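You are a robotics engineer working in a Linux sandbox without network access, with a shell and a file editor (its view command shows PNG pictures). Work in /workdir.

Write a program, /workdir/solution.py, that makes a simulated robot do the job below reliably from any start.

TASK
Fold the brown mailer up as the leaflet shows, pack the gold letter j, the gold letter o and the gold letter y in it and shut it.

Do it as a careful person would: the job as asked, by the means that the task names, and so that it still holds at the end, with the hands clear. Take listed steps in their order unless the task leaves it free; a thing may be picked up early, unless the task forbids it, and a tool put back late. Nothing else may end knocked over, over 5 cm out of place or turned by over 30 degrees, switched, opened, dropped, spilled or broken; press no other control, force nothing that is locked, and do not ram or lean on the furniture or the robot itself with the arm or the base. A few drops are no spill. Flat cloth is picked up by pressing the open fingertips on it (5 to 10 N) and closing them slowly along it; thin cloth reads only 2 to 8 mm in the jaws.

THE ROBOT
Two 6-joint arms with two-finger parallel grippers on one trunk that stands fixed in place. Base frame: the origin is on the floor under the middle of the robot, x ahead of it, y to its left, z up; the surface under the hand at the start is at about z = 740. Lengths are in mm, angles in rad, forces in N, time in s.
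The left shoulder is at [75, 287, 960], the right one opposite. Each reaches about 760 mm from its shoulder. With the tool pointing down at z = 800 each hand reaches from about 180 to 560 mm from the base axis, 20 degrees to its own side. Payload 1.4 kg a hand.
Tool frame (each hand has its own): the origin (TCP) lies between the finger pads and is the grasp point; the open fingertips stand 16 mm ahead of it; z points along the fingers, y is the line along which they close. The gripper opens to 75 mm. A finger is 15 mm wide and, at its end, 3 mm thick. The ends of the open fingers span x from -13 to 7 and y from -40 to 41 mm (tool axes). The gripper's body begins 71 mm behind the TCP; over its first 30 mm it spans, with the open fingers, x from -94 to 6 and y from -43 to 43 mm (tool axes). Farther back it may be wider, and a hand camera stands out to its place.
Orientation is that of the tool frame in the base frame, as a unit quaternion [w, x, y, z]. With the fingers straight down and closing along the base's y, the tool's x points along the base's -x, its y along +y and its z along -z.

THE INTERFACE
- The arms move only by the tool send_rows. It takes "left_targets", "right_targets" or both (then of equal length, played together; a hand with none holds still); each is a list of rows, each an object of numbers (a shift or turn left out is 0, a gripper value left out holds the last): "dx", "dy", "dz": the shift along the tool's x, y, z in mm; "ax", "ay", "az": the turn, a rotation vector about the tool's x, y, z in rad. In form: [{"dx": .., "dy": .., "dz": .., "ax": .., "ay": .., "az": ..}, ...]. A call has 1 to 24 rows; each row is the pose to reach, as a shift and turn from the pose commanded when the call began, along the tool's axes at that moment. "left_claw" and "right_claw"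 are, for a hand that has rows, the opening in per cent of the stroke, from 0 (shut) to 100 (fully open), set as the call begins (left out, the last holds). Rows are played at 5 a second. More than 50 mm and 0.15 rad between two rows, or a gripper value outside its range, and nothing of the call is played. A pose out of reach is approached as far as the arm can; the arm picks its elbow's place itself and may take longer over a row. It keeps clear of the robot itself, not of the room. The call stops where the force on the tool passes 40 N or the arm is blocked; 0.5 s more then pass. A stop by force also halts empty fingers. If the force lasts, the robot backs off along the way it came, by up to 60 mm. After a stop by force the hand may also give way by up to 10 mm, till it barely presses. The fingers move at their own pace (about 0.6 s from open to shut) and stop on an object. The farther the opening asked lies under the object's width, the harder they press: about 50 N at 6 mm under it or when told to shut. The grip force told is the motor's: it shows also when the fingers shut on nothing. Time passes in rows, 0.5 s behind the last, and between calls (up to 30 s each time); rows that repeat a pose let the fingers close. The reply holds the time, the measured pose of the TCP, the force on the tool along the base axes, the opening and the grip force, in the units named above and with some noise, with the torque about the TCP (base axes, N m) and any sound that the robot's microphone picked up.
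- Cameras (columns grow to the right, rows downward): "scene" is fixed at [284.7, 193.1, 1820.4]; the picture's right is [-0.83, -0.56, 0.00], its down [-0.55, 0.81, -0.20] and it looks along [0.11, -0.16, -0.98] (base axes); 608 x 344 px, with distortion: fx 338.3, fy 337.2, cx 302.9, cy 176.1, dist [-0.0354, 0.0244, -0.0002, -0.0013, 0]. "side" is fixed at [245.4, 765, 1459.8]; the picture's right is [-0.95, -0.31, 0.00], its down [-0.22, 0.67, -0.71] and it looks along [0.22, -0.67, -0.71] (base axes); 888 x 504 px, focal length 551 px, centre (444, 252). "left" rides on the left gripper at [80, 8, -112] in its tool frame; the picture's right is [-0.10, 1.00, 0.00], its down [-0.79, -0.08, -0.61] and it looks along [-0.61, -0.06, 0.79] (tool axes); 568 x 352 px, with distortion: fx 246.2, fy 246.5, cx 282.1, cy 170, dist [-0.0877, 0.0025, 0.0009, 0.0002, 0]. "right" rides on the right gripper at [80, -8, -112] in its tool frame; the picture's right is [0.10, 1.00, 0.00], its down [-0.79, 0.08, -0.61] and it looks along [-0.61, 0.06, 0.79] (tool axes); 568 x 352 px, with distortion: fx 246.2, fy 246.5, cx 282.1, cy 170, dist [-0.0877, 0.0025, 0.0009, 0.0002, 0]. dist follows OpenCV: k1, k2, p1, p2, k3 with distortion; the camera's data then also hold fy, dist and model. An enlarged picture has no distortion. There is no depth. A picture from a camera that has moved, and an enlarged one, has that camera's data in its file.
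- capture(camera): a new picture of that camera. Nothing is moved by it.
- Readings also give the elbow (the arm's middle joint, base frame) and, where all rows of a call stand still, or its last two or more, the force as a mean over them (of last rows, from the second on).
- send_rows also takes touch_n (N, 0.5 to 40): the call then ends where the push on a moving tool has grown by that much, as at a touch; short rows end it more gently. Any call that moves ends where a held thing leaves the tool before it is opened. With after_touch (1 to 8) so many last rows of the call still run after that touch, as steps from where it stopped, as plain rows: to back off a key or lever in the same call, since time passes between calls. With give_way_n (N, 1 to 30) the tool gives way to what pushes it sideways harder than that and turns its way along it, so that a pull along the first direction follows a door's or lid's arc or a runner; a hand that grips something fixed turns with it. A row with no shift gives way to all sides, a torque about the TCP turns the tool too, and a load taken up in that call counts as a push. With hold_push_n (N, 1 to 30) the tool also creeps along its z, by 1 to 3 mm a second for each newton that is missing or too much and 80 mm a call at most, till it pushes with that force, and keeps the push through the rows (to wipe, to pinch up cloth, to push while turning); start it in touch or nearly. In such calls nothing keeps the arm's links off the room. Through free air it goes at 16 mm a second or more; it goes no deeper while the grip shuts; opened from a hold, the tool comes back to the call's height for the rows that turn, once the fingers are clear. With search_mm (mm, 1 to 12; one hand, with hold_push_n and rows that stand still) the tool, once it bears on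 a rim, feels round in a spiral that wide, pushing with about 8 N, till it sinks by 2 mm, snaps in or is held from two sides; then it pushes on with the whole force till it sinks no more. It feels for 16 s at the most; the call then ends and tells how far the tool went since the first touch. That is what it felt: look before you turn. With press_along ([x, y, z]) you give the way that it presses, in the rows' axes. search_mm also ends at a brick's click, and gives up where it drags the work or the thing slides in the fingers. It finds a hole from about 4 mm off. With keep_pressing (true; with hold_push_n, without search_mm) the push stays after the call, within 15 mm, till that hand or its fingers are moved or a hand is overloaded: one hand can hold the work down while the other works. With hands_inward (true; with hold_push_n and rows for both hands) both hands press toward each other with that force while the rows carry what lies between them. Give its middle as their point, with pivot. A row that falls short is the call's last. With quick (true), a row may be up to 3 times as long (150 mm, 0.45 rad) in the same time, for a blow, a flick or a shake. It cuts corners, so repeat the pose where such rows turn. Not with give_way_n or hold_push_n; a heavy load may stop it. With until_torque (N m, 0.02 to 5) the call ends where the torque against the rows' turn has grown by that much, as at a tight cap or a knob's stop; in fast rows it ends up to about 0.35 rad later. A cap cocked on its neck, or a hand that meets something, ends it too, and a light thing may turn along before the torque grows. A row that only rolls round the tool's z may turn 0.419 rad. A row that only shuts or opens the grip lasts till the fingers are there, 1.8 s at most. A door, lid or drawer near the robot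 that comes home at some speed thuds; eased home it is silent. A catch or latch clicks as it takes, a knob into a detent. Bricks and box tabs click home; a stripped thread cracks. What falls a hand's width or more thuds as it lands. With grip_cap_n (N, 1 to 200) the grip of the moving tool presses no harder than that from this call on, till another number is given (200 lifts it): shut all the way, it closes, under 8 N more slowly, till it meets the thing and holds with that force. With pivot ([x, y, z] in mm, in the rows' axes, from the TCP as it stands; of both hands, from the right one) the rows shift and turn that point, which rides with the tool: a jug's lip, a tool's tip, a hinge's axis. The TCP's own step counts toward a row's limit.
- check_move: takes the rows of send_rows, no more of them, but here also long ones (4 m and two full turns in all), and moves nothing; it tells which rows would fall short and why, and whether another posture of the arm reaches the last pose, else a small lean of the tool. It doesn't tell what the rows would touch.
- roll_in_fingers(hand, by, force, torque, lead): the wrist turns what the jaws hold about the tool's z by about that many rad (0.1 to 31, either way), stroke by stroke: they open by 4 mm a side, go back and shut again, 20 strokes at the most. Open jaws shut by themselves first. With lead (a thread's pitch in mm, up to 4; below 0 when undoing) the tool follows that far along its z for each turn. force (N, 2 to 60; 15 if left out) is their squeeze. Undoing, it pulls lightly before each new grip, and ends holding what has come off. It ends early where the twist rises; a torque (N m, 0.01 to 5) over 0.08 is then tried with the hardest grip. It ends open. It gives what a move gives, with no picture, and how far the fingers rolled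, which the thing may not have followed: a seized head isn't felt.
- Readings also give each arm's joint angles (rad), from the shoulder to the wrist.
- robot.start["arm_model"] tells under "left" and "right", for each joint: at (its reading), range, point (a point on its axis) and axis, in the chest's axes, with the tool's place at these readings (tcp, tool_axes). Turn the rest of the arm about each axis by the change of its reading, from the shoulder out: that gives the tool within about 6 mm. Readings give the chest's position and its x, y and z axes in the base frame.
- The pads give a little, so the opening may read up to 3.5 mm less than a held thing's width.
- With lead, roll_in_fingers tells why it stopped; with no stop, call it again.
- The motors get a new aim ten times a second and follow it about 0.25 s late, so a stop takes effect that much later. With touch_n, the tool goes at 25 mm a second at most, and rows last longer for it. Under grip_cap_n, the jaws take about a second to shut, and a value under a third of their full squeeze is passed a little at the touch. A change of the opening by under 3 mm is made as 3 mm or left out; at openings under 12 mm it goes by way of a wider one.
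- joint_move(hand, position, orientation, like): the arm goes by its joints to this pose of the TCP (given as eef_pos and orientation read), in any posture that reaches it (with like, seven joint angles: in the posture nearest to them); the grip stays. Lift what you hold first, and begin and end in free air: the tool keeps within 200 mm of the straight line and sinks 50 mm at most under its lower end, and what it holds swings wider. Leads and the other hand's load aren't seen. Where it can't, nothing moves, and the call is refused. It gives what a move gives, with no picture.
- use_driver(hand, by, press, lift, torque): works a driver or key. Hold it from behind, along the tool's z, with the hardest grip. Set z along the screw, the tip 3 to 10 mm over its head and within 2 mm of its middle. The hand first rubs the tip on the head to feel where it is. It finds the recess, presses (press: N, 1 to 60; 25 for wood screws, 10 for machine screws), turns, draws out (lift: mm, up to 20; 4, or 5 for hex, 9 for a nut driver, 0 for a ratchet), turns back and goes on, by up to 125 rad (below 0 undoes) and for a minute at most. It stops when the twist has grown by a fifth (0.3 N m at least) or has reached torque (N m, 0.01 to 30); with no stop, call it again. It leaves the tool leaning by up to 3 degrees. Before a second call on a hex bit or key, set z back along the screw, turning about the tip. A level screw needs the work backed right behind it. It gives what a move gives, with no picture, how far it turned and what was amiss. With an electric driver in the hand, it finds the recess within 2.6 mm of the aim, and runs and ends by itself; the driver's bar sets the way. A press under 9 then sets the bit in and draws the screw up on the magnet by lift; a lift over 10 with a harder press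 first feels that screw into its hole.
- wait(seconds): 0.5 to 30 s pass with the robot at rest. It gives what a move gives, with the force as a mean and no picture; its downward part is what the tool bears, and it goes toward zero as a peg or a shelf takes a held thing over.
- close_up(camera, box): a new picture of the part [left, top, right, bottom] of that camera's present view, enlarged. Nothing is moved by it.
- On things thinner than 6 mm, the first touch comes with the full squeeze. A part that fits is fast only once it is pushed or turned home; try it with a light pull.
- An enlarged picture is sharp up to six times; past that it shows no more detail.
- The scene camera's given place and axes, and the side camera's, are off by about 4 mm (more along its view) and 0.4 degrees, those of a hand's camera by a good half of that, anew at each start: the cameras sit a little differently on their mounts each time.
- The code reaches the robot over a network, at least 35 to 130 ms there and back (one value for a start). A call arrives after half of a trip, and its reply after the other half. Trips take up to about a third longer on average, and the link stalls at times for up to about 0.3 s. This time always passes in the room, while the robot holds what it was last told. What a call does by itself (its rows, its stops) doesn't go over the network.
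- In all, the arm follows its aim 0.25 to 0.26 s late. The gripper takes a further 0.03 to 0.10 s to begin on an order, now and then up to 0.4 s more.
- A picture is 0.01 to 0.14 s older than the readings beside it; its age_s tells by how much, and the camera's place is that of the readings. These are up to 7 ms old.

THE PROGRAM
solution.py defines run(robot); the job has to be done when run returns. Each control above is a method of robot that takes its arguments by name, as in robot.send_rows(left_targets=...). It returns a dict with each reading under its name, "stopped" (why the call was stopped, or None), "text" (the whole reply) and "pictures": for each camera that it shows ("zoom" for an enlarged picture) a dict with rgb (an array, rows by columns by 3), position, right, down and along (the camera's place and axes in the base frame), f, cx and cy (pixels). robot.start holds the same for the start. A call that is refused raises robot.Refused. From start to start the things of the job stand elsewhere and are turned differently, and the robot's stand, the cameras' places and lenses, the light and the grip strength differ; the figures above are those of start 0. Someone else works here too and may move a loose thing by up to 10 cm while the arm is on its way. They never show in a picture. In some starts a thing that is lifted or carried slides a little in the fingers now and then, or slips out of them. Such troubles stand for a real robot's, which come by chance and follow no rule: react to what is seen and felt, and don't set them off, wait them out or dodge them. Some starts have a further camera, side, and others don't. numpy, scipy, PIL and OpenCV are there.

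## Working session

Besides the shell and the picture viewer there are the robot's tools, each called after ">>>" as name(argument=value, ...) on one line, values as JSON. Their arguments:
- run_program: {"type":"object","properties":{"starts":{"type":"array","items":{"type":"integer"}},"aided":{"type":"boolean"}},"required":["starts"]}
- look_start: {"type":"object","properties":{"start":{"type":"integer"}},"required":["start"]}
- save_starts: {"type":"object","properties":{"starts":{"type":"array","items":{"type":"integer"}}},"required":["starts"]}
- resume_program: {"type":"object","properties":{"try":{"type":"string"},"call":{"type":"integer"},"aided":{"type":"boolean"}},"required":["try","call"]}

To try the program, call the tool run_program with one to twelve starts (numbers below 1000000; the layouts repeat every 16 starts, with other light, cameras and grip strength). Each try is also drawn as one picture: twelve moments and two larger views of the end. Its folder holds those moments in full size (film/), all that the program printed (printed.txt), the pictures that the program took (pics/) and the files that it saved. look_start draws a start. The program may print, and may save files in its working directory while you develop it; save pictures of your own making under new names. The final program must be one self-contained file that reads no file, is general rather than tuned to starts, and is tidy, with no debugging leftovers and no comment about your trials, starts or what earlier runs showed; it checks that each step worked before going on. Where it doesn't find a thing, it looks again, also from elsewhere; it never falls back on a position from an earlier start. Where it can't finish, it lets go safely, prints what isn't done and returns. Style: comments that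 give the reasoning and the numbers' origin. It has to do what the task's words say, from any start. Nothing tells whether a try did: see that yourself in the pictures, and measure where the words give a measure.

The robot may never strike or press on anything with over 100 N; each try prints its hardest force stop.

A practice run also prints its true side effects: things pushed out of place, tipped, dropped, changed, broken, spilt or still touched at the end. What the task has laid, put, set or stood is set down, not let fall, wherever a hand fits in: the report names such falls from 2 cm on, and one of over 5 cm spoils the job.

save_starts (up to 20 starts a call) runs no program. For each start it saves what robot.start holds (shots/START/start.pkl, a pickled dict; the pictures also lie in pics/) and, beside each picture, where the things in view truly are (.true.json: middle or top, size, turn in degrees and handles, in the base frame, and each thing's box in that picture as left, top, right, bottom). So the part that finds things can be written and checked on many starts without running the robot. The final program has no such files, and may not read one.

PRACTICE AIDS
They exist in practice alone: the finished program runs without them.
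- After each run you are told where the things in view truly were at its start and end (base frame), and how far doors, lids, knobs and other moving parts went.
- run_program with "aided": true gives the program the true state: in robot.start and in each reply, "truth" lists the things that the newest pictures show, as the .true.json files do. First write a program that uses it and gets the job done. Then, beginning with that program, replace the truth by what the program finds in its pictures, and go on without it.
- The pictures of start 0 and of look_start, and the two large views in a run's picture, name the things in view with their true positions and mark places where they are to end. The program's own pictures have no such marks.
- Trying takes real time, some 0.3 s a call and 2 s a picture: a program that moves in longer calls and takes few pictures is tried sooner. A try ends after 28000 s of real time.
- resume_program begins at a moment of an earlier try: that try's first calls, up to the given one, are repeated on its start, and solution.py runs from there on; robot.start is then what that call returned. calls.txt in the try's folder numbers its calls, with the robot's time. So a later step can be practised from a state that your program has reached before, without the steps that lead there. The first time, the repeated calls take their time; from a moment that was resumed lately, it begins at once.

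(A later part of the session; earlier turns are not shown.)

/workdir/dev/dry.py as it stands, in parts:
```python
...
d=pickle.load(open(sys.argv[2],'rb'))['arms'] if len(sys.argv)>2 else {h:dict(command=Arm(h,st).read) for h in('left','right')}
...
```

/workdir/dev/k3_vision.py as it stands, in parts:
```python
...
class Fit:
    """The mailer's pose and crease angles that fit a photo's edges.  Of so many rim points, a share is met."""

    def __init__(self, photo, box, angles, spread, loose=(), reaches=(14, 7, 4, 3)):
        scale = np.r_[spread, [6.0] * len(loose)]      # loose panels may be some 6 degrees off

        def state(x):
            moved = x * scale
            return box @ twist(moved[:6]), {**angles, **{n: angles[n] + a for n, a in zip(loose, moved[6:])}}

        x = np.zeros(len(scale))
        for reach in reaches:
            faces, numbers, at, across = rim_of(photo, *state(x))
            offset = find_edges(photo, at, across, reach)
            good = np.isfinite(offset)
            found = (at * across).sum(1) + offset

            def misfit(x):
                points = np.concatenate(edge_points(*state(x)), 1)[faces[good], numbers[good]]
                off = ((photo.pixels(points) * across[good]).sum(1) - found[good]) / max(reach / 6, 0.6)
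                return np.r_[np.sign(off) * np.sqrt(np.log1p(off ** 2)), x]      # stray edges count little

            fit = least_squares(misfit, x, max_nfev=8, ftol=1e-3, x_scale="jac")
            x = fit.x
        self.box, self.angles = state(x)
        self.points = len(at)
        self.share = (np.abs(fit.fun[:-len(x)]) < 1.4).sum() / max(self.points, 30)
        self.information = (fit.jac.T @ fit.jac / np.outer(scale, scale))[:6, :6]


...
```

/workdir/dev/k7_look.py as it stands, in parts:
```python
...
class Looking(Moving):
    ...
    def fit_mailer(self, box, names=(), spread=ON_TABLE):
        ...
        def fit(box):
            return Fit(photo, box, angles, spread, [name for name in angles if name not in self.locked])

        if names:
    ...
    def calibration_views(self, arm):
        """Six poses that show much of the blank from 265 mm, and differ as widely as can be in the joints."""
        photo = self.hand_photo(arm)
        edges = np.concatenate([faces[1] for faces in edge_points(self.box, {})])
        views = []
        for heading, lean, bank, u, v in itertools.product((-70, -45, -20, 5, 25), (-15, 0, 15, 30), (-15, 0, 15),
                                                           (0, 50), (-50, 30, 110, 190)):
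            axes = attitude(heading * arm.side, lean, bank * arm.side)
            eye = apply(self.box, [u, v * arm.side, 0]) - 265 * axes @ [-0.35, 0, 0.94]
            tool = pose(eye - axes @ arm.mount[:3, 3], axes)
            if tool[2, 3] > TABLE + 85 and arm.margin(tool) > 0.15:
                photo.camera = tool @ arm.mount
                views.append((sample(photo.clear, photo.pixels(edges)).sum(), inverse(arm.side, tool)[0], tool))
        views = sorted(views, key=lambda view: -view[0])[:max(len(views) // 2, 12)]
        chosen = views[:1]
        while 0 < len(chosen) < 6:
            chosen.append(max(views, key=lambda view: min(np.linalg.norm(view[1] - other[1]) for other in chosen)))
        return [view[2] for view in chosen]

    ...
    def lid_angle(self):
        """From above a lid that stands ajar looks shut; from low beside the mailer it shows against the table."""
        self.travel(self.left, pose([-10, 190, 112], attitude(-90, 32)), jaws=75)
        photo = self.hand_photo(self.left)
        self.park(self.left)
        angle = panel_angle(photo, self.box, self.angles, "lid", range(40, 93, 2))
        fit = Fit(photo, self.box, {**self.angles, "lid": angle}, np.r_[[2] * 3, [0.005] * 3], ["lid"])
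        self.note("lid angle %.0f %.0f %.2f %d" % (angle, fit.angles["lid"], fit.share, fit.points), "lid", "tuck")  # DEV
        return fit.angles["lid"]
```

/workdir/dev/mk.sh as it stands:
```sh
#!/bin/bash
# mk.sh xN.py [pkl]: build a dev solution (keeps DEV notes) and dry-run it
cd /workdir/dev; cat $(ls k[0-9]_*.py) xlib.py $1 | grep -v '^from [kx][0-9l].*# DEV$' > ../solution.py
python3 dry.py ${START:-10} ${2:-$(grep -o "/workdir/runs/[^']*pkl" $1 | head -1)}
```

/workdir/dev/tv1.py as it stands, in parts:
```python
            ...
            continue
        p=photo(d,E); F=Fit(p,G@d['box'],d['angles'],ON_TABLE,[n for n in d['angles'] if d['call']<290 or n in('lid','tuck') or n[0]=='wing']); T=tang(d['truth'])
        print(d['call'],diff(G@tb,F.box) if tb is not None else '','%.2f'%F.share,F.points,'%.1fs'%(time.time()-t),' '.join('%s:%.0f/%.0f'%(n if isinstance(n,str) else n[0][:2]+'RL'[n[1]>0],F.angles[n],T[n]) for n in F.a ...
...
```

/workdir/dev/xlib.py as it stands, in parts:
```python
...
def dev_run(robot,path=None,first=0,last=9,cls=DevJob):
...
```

```bash
cd /workdir/dev && python3 - <<'E'
def sub(s,a,b,n=1):
    assert s.count(a)>=1,a
    return s.replace(a,b) if n==0 else s.replace(a,b,n)
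s=open('k3_vision.py').read()
s=sub(s,'''spread, loose=(), reaches=(14, 7, 4, 3)):
        scale = np.r_[spread, [6.0] * len(loose)]      # loose panels may be some 6 degrees off
''','''spread, play=None, reaches=(14, 7, 4, 3)):
        play = play or {}      # by how many degrees some panels may be off their angles
        scale = np.r_[spread, list(play.values())]
''')
s=sub(s,"{n: angles[n] + a for n, a in zip(loose, moved[6:])}","{n: angles.get(n, 0) + a for n, a in zip(play, moved[6:])}")
open('k3_vision.py','w').write(s)
s=open('k7_look.py').read()
s=sub(s,'''            return Fit(photo, box, angles, spread, [name for name in angles if name not in self.locked])
''','''            play = dict.fromkeys(("lid", "tuck", ("wing", 1), ("wing", -1)), 3) if angles.get("back", 0) > 45 else {}
            return Fit(photo, box, angles, spread, {**play, **{name: 1.2 if name in self.locked else 6 for name in angles}})
''')
s=sub(s,'''[0.005] * 3], ["lid"])''','''[0.005] * 3], {"lid": 6})''')
s=sub(s,'"""Six poses','"""Seven poses'); s=sub(s,'len(chosen) < 6','len(chosen) < 7')
open('k7_look.py','w').write(s)
s=open('tv1.py').read()
s=sub(s,"[n for n in d['angles'] if d['call']<290 or n in('lid','tuck') or n[0]=='wing']","{**(dict.fromkeys(('lid','tuck',('wing',1),('wing',-1)),3) if d['call']>235 else {}),**{n:6 if d['call']<290 or n in('lid','tuck') or n[0]=='wing' else 1.2 for n in d['angles']}}")
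open('tv1.py','w').write(s)
E
python3 tv1.py 047_start9 1 | tail -12; cat > x21.py <<'E'
from xlib import *  # DEV
def run(robot):
    dev_run(robot)
E
START=5 ./mk.sh x21.py 2>&1 | grep -v tight
```

```text
240 [-0.4  0.9  0. ] 0.97 173 0.2s lid:-0/-4
265 [-1.2  1.5 -0. ] 0.96 151 0.2s inL:90/97 riL:90/83
268 [-0.8  0.2  0.1] 0.99 190 0.2s inL:90/97 riL:90/83
293 [-0.1  1.8 -0.2] 0.90 153 0.2s inL:90/98 inR:90/96 riL:90/82
299 [-0.3  0.8  0.6] 0.99 212 0.3s inL:90/97 riL:90/82
354 [-1.1  0.2 -0.1] 1.00 216 0.3s inL:90/97 riL:90/82
358 [-0.9  0.   0.2] 0.99 148 0.2s inL:90/97 riL:90/82 riR:90/84
370 [-1.3  0.6  0.1] 0.99 196 0.3s inR:90/96 riR:90/84
374 [-0.8  0.3 -0.1] 0.99 143 0.2s inR:90/96 riL:90/82 riR:90/84
380 [-0.5  0.8  0.5] 0.97 113 0.3s inR:90/96 riR:90/84
394 [-0.7  0.9  0.1] 0.97 119 0.2s inL:90/97 riL:90/82 wiL:89/84
418 [-0.7  1.4  0.6] 0.93 212 0.3s inL:90/97 riL:90/82
dry ok, calls 360
left 7 [1.5 0.9 1.2 1.2 1.1 2.9]
right 7 [0.6 0.7 1.2 1.1 1.  2.1]
DONE 360 360
```

>>> run_program(starts=[96,97,98,99,100,101,102,103,104,105,106,107], aided=true)

```text
start 96: the program ran to its end; ended at 869 s after 453 calls; force stops 0; side effects: none; picture: runs/049_start96/film.png
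truly, at the start (base frame, mm): brown mailer middle [359.0, 178.0, 741.0], turned -94.0 degrees; gold letter j middle [430.0, -298.0, 757.0], turned -148.0 degrees; brown mailer inside top [363.0, 177.0, 743.0], turned -94.0 degrees; gold letter o middle [384.0, -223.0, 757.0], turned -148.0 degrees; gold letter y middle [338.0, -148.0, 757.0], turned -148.0 degrees; brown mailer right front ear middle [253.0, 62.0, 741.0], turned to -0.0 degrees (shut 90.0, open 0.0); brown mailer front wall middle [260.0, 184.0, 741.0], turned to 0.0 degrees (shut 90.0, open 0.0); order board middle [384.0, -223.0, 744.0], turned -148.0 degrees; brown mailer right outer wall middle [350.0, 42.0, 741.0], turned to 0.0 degrees (shut 90.0, open 0.0); brown mailer right wall top middle [347.0, 1.0, 741.0], turned to 0.0 degrees (shut 90.0, open 0.0); brown mailer right inner wall middle [345.0, -39.0, 741.0], turned to 0.0 degrees (shut 90.0, open 0.0); brown mailer right back ear middle [448.0, 49.0, 741.0], turned to 0.0 degrees (shut 90.0, open 0.0); brown mailer back wall middle [458.0, 171.0, 741.0], turned to -0.0 degrees (shut 90.0, open 0.0); brown mailer left front ear middle [269.0, 306.0, 741.0], turned to -0.0 degrees (shut 90.0, open 0.0); brown mailer left outer wall middle [368.0, 313.0, 741.0], turned to 0.0 degrees (shut 90.0, open 0.0); brown mailer left wall top middle [370.0, 354.0, 741.0], turned to 0.0 degrees (shut 90.0, open 0.0)
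truly, at the end (base frame, mm): brown mailer middle [387.0, -126.0, 822.0], turned -81.0 degrees; gold letter j middle [430.0, -298.0, 757.0], turned -148.0 degrees; brown mailer inside top [389.0, -126.0, 818.0], turned -81.0 degrees; gold letter o middle [385.0, -222.0, 759.0], turned -149.0 degrees; gold letter y middle [338.0, -148.0, 757.0], turned -148.0 degrees
truly, parts that move: brown mailer right front ear turns from 90 (shut) to 0 (open) degrees: -0 at the start, -0 to 171.9 on the way, 87.3 at the end; brown mailer front wall turns from 90 (shut) to 0 (open) degrees: 0 at the start, -4 to 90.1 on the way, 86.8 at the end; brown mailer right outer wall turns from 90 (shut) to 0 (open) degrees: 0 at the start, -0.1 to 90.4 on the way, 52.4 at the end; brown mailer right wall top turns from 90 (shut) to 0 (open) degrees: 0 at the start, -0.4 to 63.4 on the way, 35.1 at the end; brown mailer right inner wall turns from 90 (shut) to 0 (open) degrees: 0 at the start, 0 to 140.7 on the way, 77.3 at the end; brown mailer right back ear turns from 90 (shut) to 0 (open) degrees: 0 at the start, 0 to 171.4 on the way, 88.4 at the end; brown mailer back wall turns from 90 (shut) to 0 (open) degrees: -0 at the start, -0.7 to 90.5 on the way, 89.1 at the end; brown mailer left front ear turns from 90 (shut) to 0 (open) degrees: -0 at the start, -0 to 172 on the way, 89.5 at the end
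Setback in standing the first ear up: a panel's end slipped from the finger.
Setback in raising front and back and locking the left wall: the mailer has been moved.
Setback in raising front and back and locking the left wall: the mailer has been moved.
Setback in locking the right wall: the tabs did not click.
Setback in locking the right wall: a pose was out of the right arm's reach.
Setback in locking the right wall: the mailer does not look as it should.
STOPPED 453 build_right_wall Refused('it found no way there; nothing moved')

start 97: the program ran to its end; ended at 654 s after 340 calls; force stops 0; side effects: joy box right front ear is still touched; joy box left inner is still touched; joy box right roll is still touched; picture: runs/049_start97/film.png
truly, at the start (base frame, mm): brown mailer middle [452.0, 265.0, 741.0], turned -81.0 degrees; gold letter j middle [440.0, -59.0, 757.0], turned 97.0 degrees; brown mailer inside top [456.0, 266.0, 743.0], turned -81.0 degrees; gold letter o middle [528.0, -49.0, 757.0], turned 97.0 degrees; gold letter y middle [615.0, -38.0, 757.0], turned 97.0 degrees; brown mailer front wall middle [354.0, 250.0, 741.0], turned to 0.0 degrees (shut 90.0, open 0.0); brown mailer left front ear middle [336.0, 371.0, 741.0], turned to -0.0 degrees (shut 90.0, open 0.0); brown mailer right front ear middle [374.0, 129.0, 741.0], turned to -0.0 degrees (shut 90.0, open 0.0); brown mailer left outer wall middle [431.0, 400.0, 741.0], turned to 0.0 degrees (shut 90.0, open 0.0); brown mailer right outer wall middle [473.0, 131.0, 741.0], turned to 0.0 degrees (shut 90.0, open 0.0); brown mailer left wall top middle [424.0, 440.0, 741.0], turned to 0.0 degrees (shut 90.0, open 0.0); brown mailer right wall top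 middle [479.0, 91.0, 741.0], turned to 0.0 degrees (shut 90.0, open 0.0); brown mailer back wall middle [550.0, 281.0, 741.0], turned to -0.0 degrees (shut 90.0, open 0.0); brown mailer left inner wall middle [418.0, 480.0, 741.0], turned to 0.0 degrees (shut 90.0, open 0.0); brown mailer right inner wall middle [485.0, 51.0, 741.0], turned to 0.0 degrees (shut 90.0, open 0.0); brown mailer left back ear middle [529.0, 402.0, 741.0], turned to 0.0 degrees (shut 90.0, open 0.0)
truly, at the end (base frame, mm): brown mailer middle [220.0, -579.0, 906.0], turned -90.0 degrees; gold letter j middle [440.0, -59.0, 757.0], turned 97.0 degrees; brown mailer inside top [224.0, -577.0, 907.0], turned -90.0 degrees; gold letter o middle [528.0, -49.0, 757.0], turned 97.0 degrees; gold letter y middle [615.0, -38.0, 757.0], turned 97.0 degrees; brown mailer right front ear middle [122.0, -612.0, 1003.0], turned to 79.5 degrees (shut 90.0, open 0.0); brown mailer front wall middle [122.0, -581.0, 904.0], turned to 1.9 degrees (shut 90.0, open 0.0); brown mailer right outer wall middle [220.0, -655.0, 1018.0], turned to -4.2 degrees (shut 90.0, open 0.0); brown mailer right wall top middle [220.0, -680.0, 1051.0], turned to 0.3 degrees (shut 90.0, open 0.0); brown mailer right inner wall middle [220.0, -693.0, 1088.0], turned to 18.8 degrees (shut 90.0, open 0.0); brown mailer left front ear middle [123.0, -505.0, 839.0], turned to 88.5 degrees (shut 90.0, open 0.0); brown mailer right back ear middle [289.0, -593.0, 1014.0], turned to 83.8 degrees (shut 90.0, open 0.0); brown mailer back wall middle [309.0, -555.0, 921.0], turned to 41.8 degrees (shut 90.0, open 0.0); brown mailer left outer wall middle [220.0, -488.0, 820.0], turned to 52.7 degrees (shut 90.0, open 0.0); brown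 mailer left back ear middle [289.0, -487.0, 851.0], turned to 88.1 degrees (shut 90.0, open 0.0); brown mailer left wall top middle [219.0, -447.0, 817.0], turned to 1.1 degrees (shut 90.0, open 0.0)
truly, parts that move: brown mailer front wall turns from 90 (shut) to 0 (open) degrees: 0 at the start, -0.1 to 82.4 on the way, 1.9 at the end; brown mailer left front ear turns from 90 (shut) to 0 (open) degrees: -0 at the start, -0.1 to 172 on the way, 88.5 at the end; brown mailer right front ear turns from 90 (shut) to 0 (open) degrees: -0 at the start, -0 to 171.9 on the way, 79.5 at the end; brown mailer left outer wall turns from 90 (shut) to 0 (open) degrees: 0 at the start, -0.1 to 97.2 on the way, 52.7 at the end; brown mailer right outer wall turns from 90 (shut) to 0 (open) degrees: 0 at the start, -18.8 to 42.9 on the way, -4.2 at the end; brown mailer left wall top turns from 90 (shut) to 0 (open) degrees: 0 at the start, -0.5 to 7.6 on the way, 1.1 at the end; brown mailer right wall top turns from 90 (shut) to 0 (open) degrees: 0 at the start, -0.5 to 11.2 on the way, 0.3 at the end; brown mailer back wall turns from 90 (shut) to 0 (open) degrees: -0 at the start, -0.2 to 91.5 on the way, 41.8 at the end
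Setback in raising front and back and locking the left wall: the mailer does not look as it should.
Setback in raising front and back and locking the left wall: the mailer does not look as it should.
Setback in raising front and back and locking the left wall: a pose was out of the right arm's reach.
Setback in raising front and back and locking the left wall: the mailer does not look as it should.
STOPPED 340 build_left_wall Refused('it found no way there; nothing moved')

start 98: the program ran to its end; ended at 13 s after 12 calls; force stops 0; side effects: none; picture: runs/049_start98/film.png
truly, at the start (base frame, mm): brown mailer middle [335.0, 117.0, 741.0], turned -68.0 degrees; gold letter j middle [534.0, -303.0, 757.0], turned -117.0 degrees; brown mailer inside top [339.0, 119.0, 743.0], turned -68.0 degrees; gold letter o middle [456.0, -263.0, 757.0], turned -117.0 degrees; gold letter y middle [377.0, -223.0, 757.0], turned -117.0 degrees; brown mailer front wall middle [243.0, 80.0, 741.0], turned to 0.0 degrees (shut 90.0, open 0.0); brown mailer right front ear middle [291.0, -33.0, 741.0], turned to -0.0 degrees (shut 90.0, open 0.0); brown mailer left front ear middle [198.0, 194.0, 741.0], turned to -0.0 degrees (shut 90.0, open 0.0); brown mailer right outer wall middle [386.0, -9.0, 741.0], turned to 0.0 degrees (shut 90.0, open 0.0); brown mailer left outer wall middle [284.0, 243.0, 741.0], turned to 0.0 degrees (shut 90.0, open 0.0); brown mailer back wall middle [427.0, 155.0, 741.0], turned to -0.0 degrees (shut 90.0, open 0.0); brown mailer right wall top middle [402.0, -46.0, 741.0], turned to 0.0 degrees (shut 90.0, open 0.0); brown mailer left wall top middle [268.0, 281.0, 741.0], turned to 0.0 degrees (shut 90.0,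 open 0.0); brown mailer right back ear middle [472.0, 41.0, 741.0], turned to 0.0 degrees (shut 90.0, open 0.0); brown mailer left back ear middle [379.0, 268.0, 741.0], turned to 0.0 degrees (shut 90.0, open 0.0); brown mailer right inner wall middle [417.0, -84.0, 741.0], turned to 0.0 degrees (shut 90.0, open 0.0)
truly, at the end (base frame, mm): brown mailer middle [335.0, 117.0, 741.0], turned -68.0 degrees; gold letter j middle [534.0, -303.0, 757.0], turned -117.0 degrees; brown mailer inside top [339.0, 119.0, 743.0], turned -68.0 degrees; gold letter o middle [456.0, -263.0, 757.0], turned -117.0 degrees; gold letter y middle [377.0, -223.0, 757.0], turned -117.0 degrees; brown mailer left inner wall middle [253.0, 318.0, 741.0], turned to 0.0 degrees (shut 90.0, open 0.0); brown mailer left wall top middle [268.0, 281.0, 741.0], turned to 0.0 degrees (shut 90.0, open 0.0); brown mailer left outer wall middle [284.0, 243.0, 741.0], turned to 0.0 degrees (shut 90.0, open 0.0); brown mailer left back ear middle [379.0, 268.0, 741.0], turned to 0.0 degrees (shut 90.0, open 0.0); brown mailer left front ear middle [198.0, 194.0, 741.0], turned to -0.0 degrees (shut 90.0, open 0.0)
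truly, parts that move: brown mailer front wall turns from 90 (shut) to 0 (open) degrees: 0 at the start, 0 to 0 on the way, 0 at the end; brown mailer right front ear turns from 90 (shut) to 0 (open) degrees: -0 at the start, -0 to -0 on the way, -0 at the end; brown mailer left front ear turns from 90 (shut) to 0 (open) degrees: -0 at the start, -0 to -0 on the way, -0 at the end; brown mailer right outer wall turns from 90 (shut) to 0 (open) degrees: 0 at the start, 0 to 0 on the way, 0 at the end; brown mailer left outer wall turns from 90 (shut) to 0 (open) degrees: 0 at the start, 0 to 0 on the way, 0 at the end; brown mailer back wall turns from 90 (shut) to 0 (open) degrees: -0 at the start, -0 to -0 on the way, -0 at the end; brown mailer right wall top turns from 90 (shut) to 0 (open) degrees: 0 at the start, 0 to 0 on the way, 0 at the end; brown mailer left wall top turns from 90 (shut) to 0 (open) degrees: 0 at the start, 0 to 0 on the way, 0 at the end
STOPPED 12  Refused('it found no way there; nothing moved')

start 99: the program ran to its end; ended at 28 s after 20 calls; force stops 0; side effects: none; picture: runs/049_start99/film.png
truly, at the start (base frame, mm): brown mailer middle [337.0, 221.0, 741.0], turned -90.0 degrees; gold letter j middle [444.0, -96.0, 757.0], turned -35.0 degrees; brown mailer inside top [341.0, 221.0, 743.0], turned -90.0 degrees; gold letter o middle [393.0, -168.0, 757.0], turned -35.0 degrees; gold letter y middle [343.0, -240.0, 757.0], turned -35.0 degrees; brown mailer front wall middle [239.0, 221.0, 741.0], turned to 0.0 degrees (shut 90.0, open 0.0); brown mailer right front ear middle [240.0, 98.0, 741.0], turned to -0.0 degrees (shut 90.0, open 0.0); brown mailer right outer wall middle [338.0, 85.0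, 741.0], turned to 0.0 degrees (shut 90.0, open 0.0); brown mailer right wall top middle [338.0, 44.0, 741.0], turned to 0.0 degrees (shut 90.0, open 0.0); brown mailer back wall middle [437.0, 222.0, 741.0], turned to -0.0 degrees (shut 90.0, open 0.0); brown mailer right back ear middle [436.0, 99.0, 741.0], turned to 0.0 degrees (shut 90.0, open 0.0); brown mailer right inner wall middle [338.0, 4.0, 741.0], turned to 0.0 degrees (shut 90.0, open 0.0); brown mailer left front ear middle [239.0, 343.0, 741.0], turned to -0.0 degrees (shut 90.0, open 0.0); brown mailer left outer wall middle [337.0, 357.0, 741.0], turned to 0.0 degrees (shut 90.0, open 0.0); brown mailer left back ear middle [435.0, 344.0, 741.0], turned to 0.0 degrees (shut 90.0, open 0.0); brown mailer left wall top middle [337.0, 398.0, 741.0], turned to 0.0 degrees (shut 90.0, open 0.0)
truly, at the end (base frame, mm): brown mailer middle [337.0, 221.0, 741.0], turned -90.0 degrees; gold letter j middle [444.0, -96.0, 757.0], turned -35.0 degrees; brown mailer inside top [341.0, 221.0, 743.0], turned -90.0 degrees; gold letter o middle [393.0, -168.0, 757.0], turned -35.0 degrees; gold letter y middle [343.0, -240.0, 757.0], turned -35.0 degrees; brown mailer front wall middle [239.0, 221.0, 741.0], turned to 0.0 degrees (shut 90.0, open 0.0); brown mailer left front ear middle [239.0, 343.0, 741.0], turned to -0.0 degrees (shut 90.0, open 0.0); brown mailer left outer wall middle [337.0, 357.0, 741.0], turned to 0.0 degrees (shut 90.0, open 0.0); brown mailer right front ear middle [240.0, 98.0, 741.0], turned to -0.0 degrees (shut 90.0, open 0.0); brown mailer left wall top middle [337.0, 398.0, 741.0], turned to 0.0 degrees (shut 90.0, open 0.0); brown mailer back wall middle [437.0, 222.0, 741.0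], turned to -0.0 degrees (shut 90.0, open 0.0); brown mailer right outer wall middle [338.0, 85.0, 741.0], turned to 0.0 degrees (shut 90.0, open 0.0); brown mailer left back ear middle [435.0, 344.0, 741.0], turned to 0.0 degrees (shut 90.0, open 0.0); brown mailer left inner wall middle [337.0, 438.0, 741.0], turned to 0.0 degrees (shut 90.0, open 0.0); brown mailer right wall top middle [338.0, 44.0, 741.0], turned to 0.0 degrees (shut 90.0, open 0.0); brown mailer right back ear middle [436.0, 99.0, 741.0], turned to 0.0 degrees (shut 90.0, open 0.0)
truly, parts that move: brown mailer front wall turns from 90 (shut) to 0 (open) degrees: 0 at the start, 0 to 0 on the way, 0 at the end; brown mailer right front ear turns from 90 (shut) to 0 (open) degrees: -0 at the start, -0 to -0 on the way, -0 at the end; brown mailer right outer wall turns from 90 (shut) to 0 (open) degrees: 0 at the start, 0 to 0 on the way, 0 at the end; brown mailer right wall top turns from 90 (shut) to 0 (open) degrees: 0 at the start, 0 to 0 on the way, 0 at the end; brown mailer back wall turns from 90 (shut) to 0 (open) degrees: -0 at the start, -0 to -0 on the way, -0 at the end; brown mailer right back ear turns from 90 (shut) to 0 (open) degrees: 0 at the start, 0 to 0 on the way, 0 at the end; brown mailer right inner wall turns from 90 (shut) to 0 (open) degrees: 0 at the start, 0 to 0 on the way, 0 at the end; brown mailer left front ear turns from 90 (shut) to 0 (open) degrees: -0 at the start, -0 to -0 on the way, -0 at the end
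STOPPED 20  Refused('it found no way there; nothing moved')

start 100: the program ran to its end; ended at 810 s after 429 calls; force stops 0; side effects: none; picture: runs/049_start100/film.png
truly, at the start (base frame, mm): brown mailer middle [380.0, 224.0, 741.0], turned -105.0 degrees; gold letter j middle [487.0, -126.0, 757.0], turned 100.0 degrees; brown mailer inside top [384.0, 223.0, 743.0], turned -105.0 degrees; gold letter o middle [574.0, -111.0, 757.0], turned 100.0 degrees; gold letter y middle [660.0, -96.0, 757.0], turned 100.0 degrees; brown mailer right front ear middle [255.0, 130.0, 741.0], turned to -0.0 degrees (shut 90.0, open 0.0); brown mailer right outer wall middle [346.0, 92.0, 741.0], turned to 0.0 degrees (shut 90.0, open 0.0); brown mailer front wall middle [285.0, 249.0, 741.0], turned to 0.0 degrees (shut 90.0, open 0.0); brown mailer right wall top middle [335.0, 53.0, 741.0], turned to 0.0 degrees (shut 90.0, open 0.0); brown mailer right inner wall middle [325.0, 14.0, 741.0], turned to 0.0 degrees (shut 90.0, open 0.0); brown mailer right back ear middle [444.0, 81.0, 741.0], turned to 0.0 degrees (shut 90.0, open 0.0); brown mailer back wall middle [476.0, 199.0, 741.0], turned to -0.0 degrees (shut 90.0, open 0.0); brown mailer left front ear middle [317.0, 367.0, 741.0], turned to -0.0 degrees (shut 90.0, open 0.0); brown mailer left outer wall middle [415.0, 356.0, 741.0], turned to 0.0 degrees (shut 90.0, open 0.0); brown mailer right lid wing middle [541.0, 63.0, 741.0], turned to 0.0 degrees (shut 90.0, open 0.0); brown mailer left back ear middle [506.0, 318.0, 741.0], turned to 0.0 degrees (shut 90.0, open 0.0)
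truly, at the end (base frame, mm): brown mailer middle [442.0, -194.0, 821.0], turned -104.0 degrees; gold letter j middle [485.0, -127.0, 758.0], turned 100.0 degrees; brown mailer inside top [444.0, -194.0, 817.0], turned -104.0 degrees; gold letter o middle [574.0, -111.0, 757.0], turned 100.0 degrees; gold letter y middle [660.0, -96.0, 757.0], turned 100.0 degrees; brown mailer right outer wall middle [442.0, -318.0, 806.0], turned to 52.2 degrees (shut 90.0, open 0.0); brown mailer right front ear middle [454.0, -299.0, 844.0], turned to 88.7 degrees (shut 90.0, open 0.0); brown mailer right wall top middle [468.0, -348.0, 803.0], turned to 34.5 degrees (shut 90.0, open 0.0); brown mailer right inner wall middle [491.0, -318.0, 808.0], turned to 75.1 degrees (shut 90.0, open 0.0); brown mailer right back ear middle [456.0, -291.0, 775.0], turned to 89.0 degrees (shut 90.0, open 0.0)
truly, parts that move: brown mailer right front ear turns from 90 (shut) to 0 (open) degrees: -0 at the start, -0 to 172 on the way, 88.7 at the end; brown mailer right outer wall turns from 90 (shut) to 0 (open) degrees: 0 at the start, -0.1 to 90.4 on the way, 52.2 at the end; brown mailer front wall turns from 90 (shut) to 0 (open) degrees: 0 at the start, 0 to 88.8 on the way, 87.8 at the end; brown mailer right wall top turns from 90 (shut) to 0 (open) degrees: 0 at the start, -1 to 63.5 on the way, 34.5 at the end; brown mailer right inner wall turns from 90 (shut) to 0 (open) degrees: 0 at the start, 0 to 137.5 on the way, 75.1 at the end; brown mailer right back ear turns from 90 (shut) to 0 (open) degrees: 0 at the start, 0 to 172 on the way, 89 at the end; brown mailer back wall turns from 90 (shut) to 0 (open) degrees: -0 at the start, -0.2 to 90 on the way, 88.5 at the end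; brown mailer left front ear turns from 90 (shut) to 0 (open) degrees: -0 at the start, -0 to 172 on the way, 89.5 at the end
Setback in raising front and back and locking the left wall: the mailer has been moved.
Setback in raising front and back and locking the left wall: a pose was out of the right arm's reach.
Setback in locking the right wall: the tabs did not click.
Setback in locking the right wall: a pose was out of the right arm's reach.
Setback in locking the right wall: the mailer does not look as it should.
Setback in locking the right wall: a pose was out of the right arm's reach.
Setback in locking the right wall: the mailer does not look as it should.
Setback in locking the right wall: a pose was out of the right arm's reach.
Setback in locking the right wall: the mailer does not look as it should.
Setback in locking the right wall: a pose was out of the right arm's reach.
STOPPED 429 build_right_wall Unfinished('locking the right wall did not work in four attempts')

start 101: the program ran to its end; ended at 550 s after 279 calls; force stops 0; side effects: joy o on the floor; joy box right front ear is still touched; joy box right roll is still touched; joy box right inner is still touched; picture: runs/049_start101/film.png
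truly, at the start (base frame, mm): brown mailer middle [372.0, 174.0, 741.0], turned -87.0 degrees; gold letter j middle [246.0, -182.0, 757.0], turned 91.0 degrees; brown mailer inside top [376.0, 174.0, 743.0], turned -87.0 degrees; gold letter o middle [334.0, -181.0, 757.0], turned 91.0 degrees; gold letter y middle [422.0, -180.0, 757.0], turned 91.0 degrees; brown mailer right front ear middle [280.0, 46.0, 741.0], turned to -0.0 degrees (shut 90.0, open 0.0); order board middle [334.0, -181.0, 744.0], turned 91.0 degrees; brown mailer front wall middle [273.0, 169.0, 741.0], turned to 0.0 degrees (shut 90.0, open 0.0); brown mailer right inner wall middle [382.0, -43.0, 741.0], turned to 0.0 degrees (shut 90.0, open 0.0); brown mailer right outer wall middle [378.0, 38.0, 741.0], turned to 0.0 degrees (shut 90.0, open 0.0); brown mailer right wall top middle [380.0, -3.0, 741.0], turned to 0.0 degrees (shut 90.0, open 0.0); brown mailer left front ear middle [268.0, 291.0, 741.0], turned to -0.0 degrees (shut 90.0, open 0.0); brown mailer right back ear middle [475.0, 56.0, 741.0], turned to 0.0 degrees (shut 90.0, open 0.0); brown mailer back wall middle [471.0, 178.0, 741.0], turned to -0.0 degrees (shut 90.0, open 0.0); brown mailer left outer wall middle [365.0, 310.0, 741.0], turned to 0.0 degrees (shut 90.0, open 0.0); brown mailer left wall top middle [363.0, 350.0, 741.0], turned to 0.0 degrees (shut 90.0, open 0.0)
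truly, at the end (base frame, mm): brown mailer middle [12.0, -656.0, 826.0], turned -39.0 degrees; gold letter j middle [246.0, -180.0, 757.0], turned 90.0 degrees; brown mailer inside top [16.0, -654.0, 825.0], turned -39.0 degrees; gold letter o middle [133.0, -486.0, 28.0], turned -99.0 degrees; gold letter y middle [405.0, -256.0, 753.0], turned 179.0 degrees; brown mailer right front ear middle [-37.0, -679.0, 958.0], turned to 60.7 degrees (shut 90.0, open 0.0); brown mailer front wall middle [-79.0, -672.0, 855.0], turned to 21.9 degrees (shut 90.0, open 0.0); brown mailer right outer wall middle [60.0, -702.0, 943.0], turned to -14.4 degrees (shut 90.0, open 0.0); brown mailer right wall top middle [75.0, -723.0, 975.0], turned to 0.5 degrees (shut 90.0, open 0.0); brown mailer right back ear middle [100.0, -621.0, 909.0], turned to 89.0 degrees (shut 90.0, open 0.0); brown mailer right inner wall middle [88.0, -732.0, 1012.0], turned to 18.9 degrees (shut 90.0, open 0.0); brown mailer left front ear middle [-106.0, -618.0, 775.0], turned to 88.1 degrees (shut 90.0, open 0.0); brown mailer back wall middle [90.0, -607.0, 811.0], turned to 42.0 degrees (shut 90.0, open 0.0); brown mailer left outer wall middle [-36.0, -597.0, 722.0], turned to 43.1 degrees (shut 90.0, open 0.0); brown mailer left back ear middle [35.0, -567.0, 735.0], turned to 83.0 degrees (shut 90.0, open 0.0); brown mailer right lid wing middle [183.0, -558.0, 920.0], turned to 0.9 degrees (shut 90.0, open 0.0)
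truly, parts that move: brown mailer right front ear turns from 90 (shut) to 0 (open) degrees: -0 at the start, -0 to 171.7 on the way, 60.7 at the end; brown mailer front wall turns from 90 (shut) to 0 (open) degrees: 0 at the start, -3.1 to 81.7 on the way, 21.9 at the end; brown mailer right inner wall turns from 90 (shut) to 0 (open) degrees: 0 at the start, 0 to 46.9 on the way, 18.9 at the end; brown mailer right outer wall turns from 90 (shut) to 0 (open) degrees: 0 at the start, -19 to 47.2 on the way, -14.4 at the end; brown mailer right wall top turns from 90 (shut) to 0 (open) degrees: 0 at the start, -0.7 to 9.8 on the way, 0.5 at the end; brown mailer left front ear turns from 90 (shut) to 0 (open) degrees: -0 at the start, -0 to 172 on the way, 88.1 at the end; brown mailer right back ear turns from 90 (shut) to 0 (open) degrees: 0 at the start, 0 to 172 on the way, 89 at the end; brown mailer back wall turns from 90 (shut) to 0 (open) degrees: -0 at the start, -1.1 to 83.6 on the way, 42 at the end
Setback in raising front and back and locking the left wall: the mailer does not look as it should.
STOPPED 279 build_left_wall Refused('it found no way there; nothing moved')

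start 102: the program ran to its end; ended at 127 s after 79 calls; force stops 0; side effects: none; picture: runs/049_start102/film.png
truly, at the start (base frame, mm): brown mailer middle [304.0, 119.0, 741.0], turned -103.0 degrees; gold letter j middle [273.0, -222.0, 757.0], turned 56.0 degrees; brown mailer inside top [308.0, 118.0, 743.0], turned -103.0 degrees; gold letter o middle [346.0, -271.0, 757.0], turned 56.0 degrees; gold letter y middle [419.0, -320.0, 757.0], turned 56.0 degrees; order board middle [346.0, -271.0, 744.0], turned 56.0 degrees; brown mailer right outer wall middle [275.0, -14.0, 741.0], turned to 0.0 degrees (shut 90.0, open 0.0); brown mailer right front ear middle [182.0, 21.0, 741.0], turned to -0.0 degrees (shut 90.0, open 0.0); brown mailer right wall top middle [266.0, -53.0, 741.0], turned to 0.0 degrees (shut 90.0, open 0.0); brown mailer right back ear middle [373.0, -22.0, 741.0], turned to 0.0 degrees (shut 90.0, open 0.0); brown mailer front wall middle [208.0, 141.0, 741.0], turned to 0.0 degrees (shut 90.0, open 0.0); brown mailer back wall middle [401.0, 98.0, 741.0], turned to -0.0 degrees (shut 90.0, open 0.0); brown mailer right inner wall middle [257.0, -93.0, 741.0], turned to 0.0 degrees (shut 90.0, open 0.0); brown mailer right lid wing middle [471.0, -36.0, 741.0], turned to 0.0 degrees (shut 90.0, open 0.0); brown mailer left outer wall middle [334.0, 252.0, 741.0], turned to 0.0 degrees (shut 90.0, open 0.0); brown mailer left front ear middle [236.0, 260.0, 741.0], turned to -0.0 degrees (shut 90.0, open 0.0)
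truly, at the end (base frame, mm): brown mailer middle [304.0, 119.0, 741.0], turned -103.0 degrees; gold letter j middle [273.0, -222.0, 757.0], turned 56.0 degrees; brown mailer inside top [308.0, 118.0, 743.0], turned -103.0 degrees; gold letter o middle [346.0, -271.0, 757.0], turned 56.0 degrees; gold letter y middle [419.0, -320.0, 757.0], turned 56.0 degrees; brown mailer left inner wall middle [351.0, 331.0, 741.0], turned to 0.0 degrees (shut 90.0, open 0.0); brown mailer left front ear middle [236.0, 260.0, 741.0], turned to -0.0 degrees (shut 90.0, open 0.0); brown mailer left wall top middle [343.0, 292.0, 741.0], turned to 0.0 degrees (shut 90.0, open 0.0); order board middle [346.0, -271.0, 744.0], turned 56.0 degrees; brown mailer left outer wall middle [334.0, 252.0, 741.0], turned to 0.0 degrees (shut 90.0, open 0.0)
truly, parts that move: brown mailer right outer wall turns from 90 (shut) to 0 (open) degrees: 0 at the start, 0 to 0 on the way, 0 at the end; brown mailer right front ear turns from 90 (shut) to 0 (open) degrees: -0 at the start, -0 to -0 on the way, -0 at the end; brown mailer right wall top turns from 90 (shut) to 0 (open) degrees: 0 at the start, 0 to 0 on the way, 0 at the end; brown mailer right back ear turns from 90 (shut) to 0 (open) degrees: 0 at the start, 0 to 0 on the way, 0 at the end; brown mailer front wall turns from 90 (shut) to 0 (open) degrees: 0 at the start, 0 to 0 on the way, 0 at the end; brown mailer back wall turns from 90 (shut) to 0 (open) degrees: -0 at the start, -0 to -0 on the way, -0 at the end; brown mailer right inner wall turns from 90 (shut) to 0 (open) degrees: 0 at the start, 0 to 0 on the way, 0 at the end; brown mailer right lid wing turns from 90 (shut) to 0 (open) degrees: 0 at the start, 0 to 0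 on the way, 0 at the end
STOPPED 79  Unfinished("the left hand's camera does not make out the blank")

start 103: the program ran to its end; ended at 823 s after 455 calls; force stops 0; side effects: none; picture: runs/049_start103/film.png
truly, at the start (base frame, mm): brown mailer middle [329.0, 171.0, 741.0], turned -90.0 degrees; gold letter j middle [317.0, -154.0, 757.0], turned 41.0 degrees; brown mailer inside top [333.0, 171.0, 743.0], turned -90.0 degrees; gold letter o middle [374.0, -220.0, 757.0], turned 41.0 degrees; gold letter y middle [433.0, -286.0, 757.0], turned 41.0 degrees; brown mailer right outer wall middle [329.0, 35.0, 741.0], turned to 0.0 degrees (shut 90.0, open 0.0); brown mailer right wall top middle [329.0, -6.0, 741.0], turned to 0.0 degrees (shut 90.0, open 0.0); brown mailer right front ear middle [231.0, 48.0, 741.0], turned to -0.0 degrees (shut 90.0, open 0.0); brown mailer right back ear middle [426.0, 48.0, 741.0], turned to 0.0 degrees (shut 90.0, open 0.0); brown mailer front wall middle [230.0, 171.0, 741.0], turned to 0.0 degrees (shut 90.0, open 0.0); brown mailer right inner wall middle [329.0, -46.0, 741.0], turned to 0.0 degrees (shut 90.0, open 0.0); brown mailer back wall middle [428.0, 171.0, 741.0], turned to -0.0 degrees (shut 90.0, open 0.0); order board middle [374.0, -220.0, 744.0], turned 41.0 degrees; brown mailer right lid wing middle [525.0, 56.0, 741.0], turned to 0.0 degrees (shut 90.0, open 0.0); brown mailer lid middle [525.0, 171.0, 741.0], turned to -0.0 degrees (shut 90.0, open 0.0); brown mailer left outer wall middle [328.0, 307.0, 741.0], turned to 0.0 degrees (shut 90.0, open 0.0)
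truly, at the end (base frame, mm): brown mailer middle [368.0, -96.0, 810.0], turned -83.0 degrees; gold letter j middle [317.0, -154.0, 757.0], turned 41.0 degrees; brown mailer inside top [370.0, -96.0, 806.0], turned -83.0 degrees; gold letter o middle [374.0, -220.0, 757.0], turned 41.0 degrees; gold letter y middle [433.0, -286.0, 757.0], turned 41.0 degrees; brown mailer right outer wall middle [412.0, -213.0, 815.0], turned to 52.3 degrees (shut 90.0, open 0.0)
truly, parts that move: brown mailer right outer wall turns from 90 (shut) to 0 (open) degrees: 0 at the start, -0.1 to 90.4 on the way, 52.3 at the end; brown mailer right wall top turns from 90 (shut) to 0 (open) degrees: 0 at the start, -0.5 to 62.3 on the way, 34.8 at the end; brown mailer right front ear turns from 90 (shut) to 0 (open) degrees: -0 at the start, -0 to 171.5 on the way, 87.8 at the end; brown mailer right back ear turns from 90 (shut) to 0 (open) degrees: 0 at the start, 0 to 172 on the way, 88.6 at the end; brown mailer front wall turns from 90 (shut) to 0 (open) degrees: 0 at the start, 0 to 87 on the way, 86.7 at the end; brown mailer right inner wall turns from 90 (shut) to 0 (open) degrees: 0 at the start, 0 to 126.8 on the way, 69.7 at the end; brown mailer back wall turns from 90 (shut) to 0 (open) degrees: -0 at the start, -0.1 to 90.5 on the way, 88.7 at the end; brown mailer right lid wing turns from 90 (shut) to 0 (open) degrees: 0 at the start, 0 to 0.3 on the way, 0.3 at the end
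Setback in locking the right wall: the tabs did not click.
Setback in locking the right wall: a pose was out of the right arm's reach.
Setback in locking the right wall: the mailer does not look as it should.
Setback in locking the right wall: a pose was out of the right arm's reach.
Setback in locking the right wall: the mailer does not look as it should.
Setback in locking the right wall: a pose was out of the right arm's reach.
Setback in locking the right wall: the mailer does not look as it should.
Setback in locking the right wall: a pose was out of the right arm's reach.
STOPPED 455 build_right_wall Unfinished('locking the right wall did not work in four attempts')

start 104: the program ran to its end; ended at 937 s after 505 calls; force stops 0; side effects: none; picture: runs/049_start104/film.png
truly, at the start (base frame, mm): brown mailer middle [385.0, 253.0, 741.0], turned -107.0 degrees; gold letter j middle [399.0, -76.0, 757.0], turned 93.0 degrees; brown mailer inside top [389.0, 252.0, 743.0], turned -107.0 degrees; gold letter o middle [487.0, -72.0, 757.0], turned 93.0 degrees; gold letter y middle [574.0, -67.0, 757.0], turned 93.0 degrees; brown mailer right front ear middle [256.0, 164.0, 741.0], turned to -0.0 degrees (shut 90.0, open 0.0); brown mailer right outer wall middle [345.0, 123.0, 741.0], turned to 0.0 degrees (shut 90.0, open 0.0); brown mailer right wall top middle [333.0, 84.0, 741.0], turned to 0.0 degrees (shut 90.0, open 0.0); brown mailer front wall middle [290.0, 281.0, 741.0], turned to 0.0 degrees (shut 90.0, open 0.0); brown mailer right inner wall middle [322.0, 45.0, 741.0], turned to 0.0 degrees (shut 90.0, open 0.0); brown mailer right back ear middle [443.0, 107.0, 741.0], turned to 0.0 degrees (shut 90.0, open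 0.0); brown mailer back wall middle [480.0, 224.0, 741.0], turned to -0.0 degrees (shut 90.0, open 0.0); brown mailer left front ear middle [327.0, 398.0, 741.0], turned to -0.0 degrees (shut 90.0, open 0.0); brown mailer left outer wall middle [425.0, 383.0, 741.0], turned to 0.0 degrees (shut 90.0, open 0.0); brown mailer right lid wing middle [539.0, 85.0, 741.0], turned to 0.0 degrees (shut 90.0, open 0.0); brown mailer left back ear middle [514.0, 341.0, 741.0], turned to 0.0 degrees (shut 90.0, open 0.0)
truly, at the end (base frame, mm): brown mailer middle [306.0, 90.0, 806.0], turned -74.0 degrees; gold letter j middle [399.0, -76.0, 757.0], turned 93.0 degrees; brown mailer inside top [307.0, 90.0, 802.0], turned -74.0 degrees; gold letter o middle [487.0, -72.0, 757.0], turned 93.0 degrees; gold letter y middle [574.0, -67.0, 757.0], turned 93.0 degrees; brown mailer left front ear middle [314.0, 193.0, 839.0], turned to 89.5 degrees (shut 90.0, open 0.0); brown mailer left outer wall middle [315.0, 195.0, 804.0], turned to 89.7 degrees (shut 90.0, open 0.0); brown mailer left inner wall middle [318.0, 189.0, 804.0], turned to 95.8 degrees (shut 90.0, open 0.0); brown mailer left wall top middle [352.0, 202.0, 805.0], turned to 83.6 degrees (shut 90.0, open 0.0); brown mailer left back ear middle [317.0, 191.0, 769.0], turned to 89.5 degrees (shut 90.0, open 0.0)
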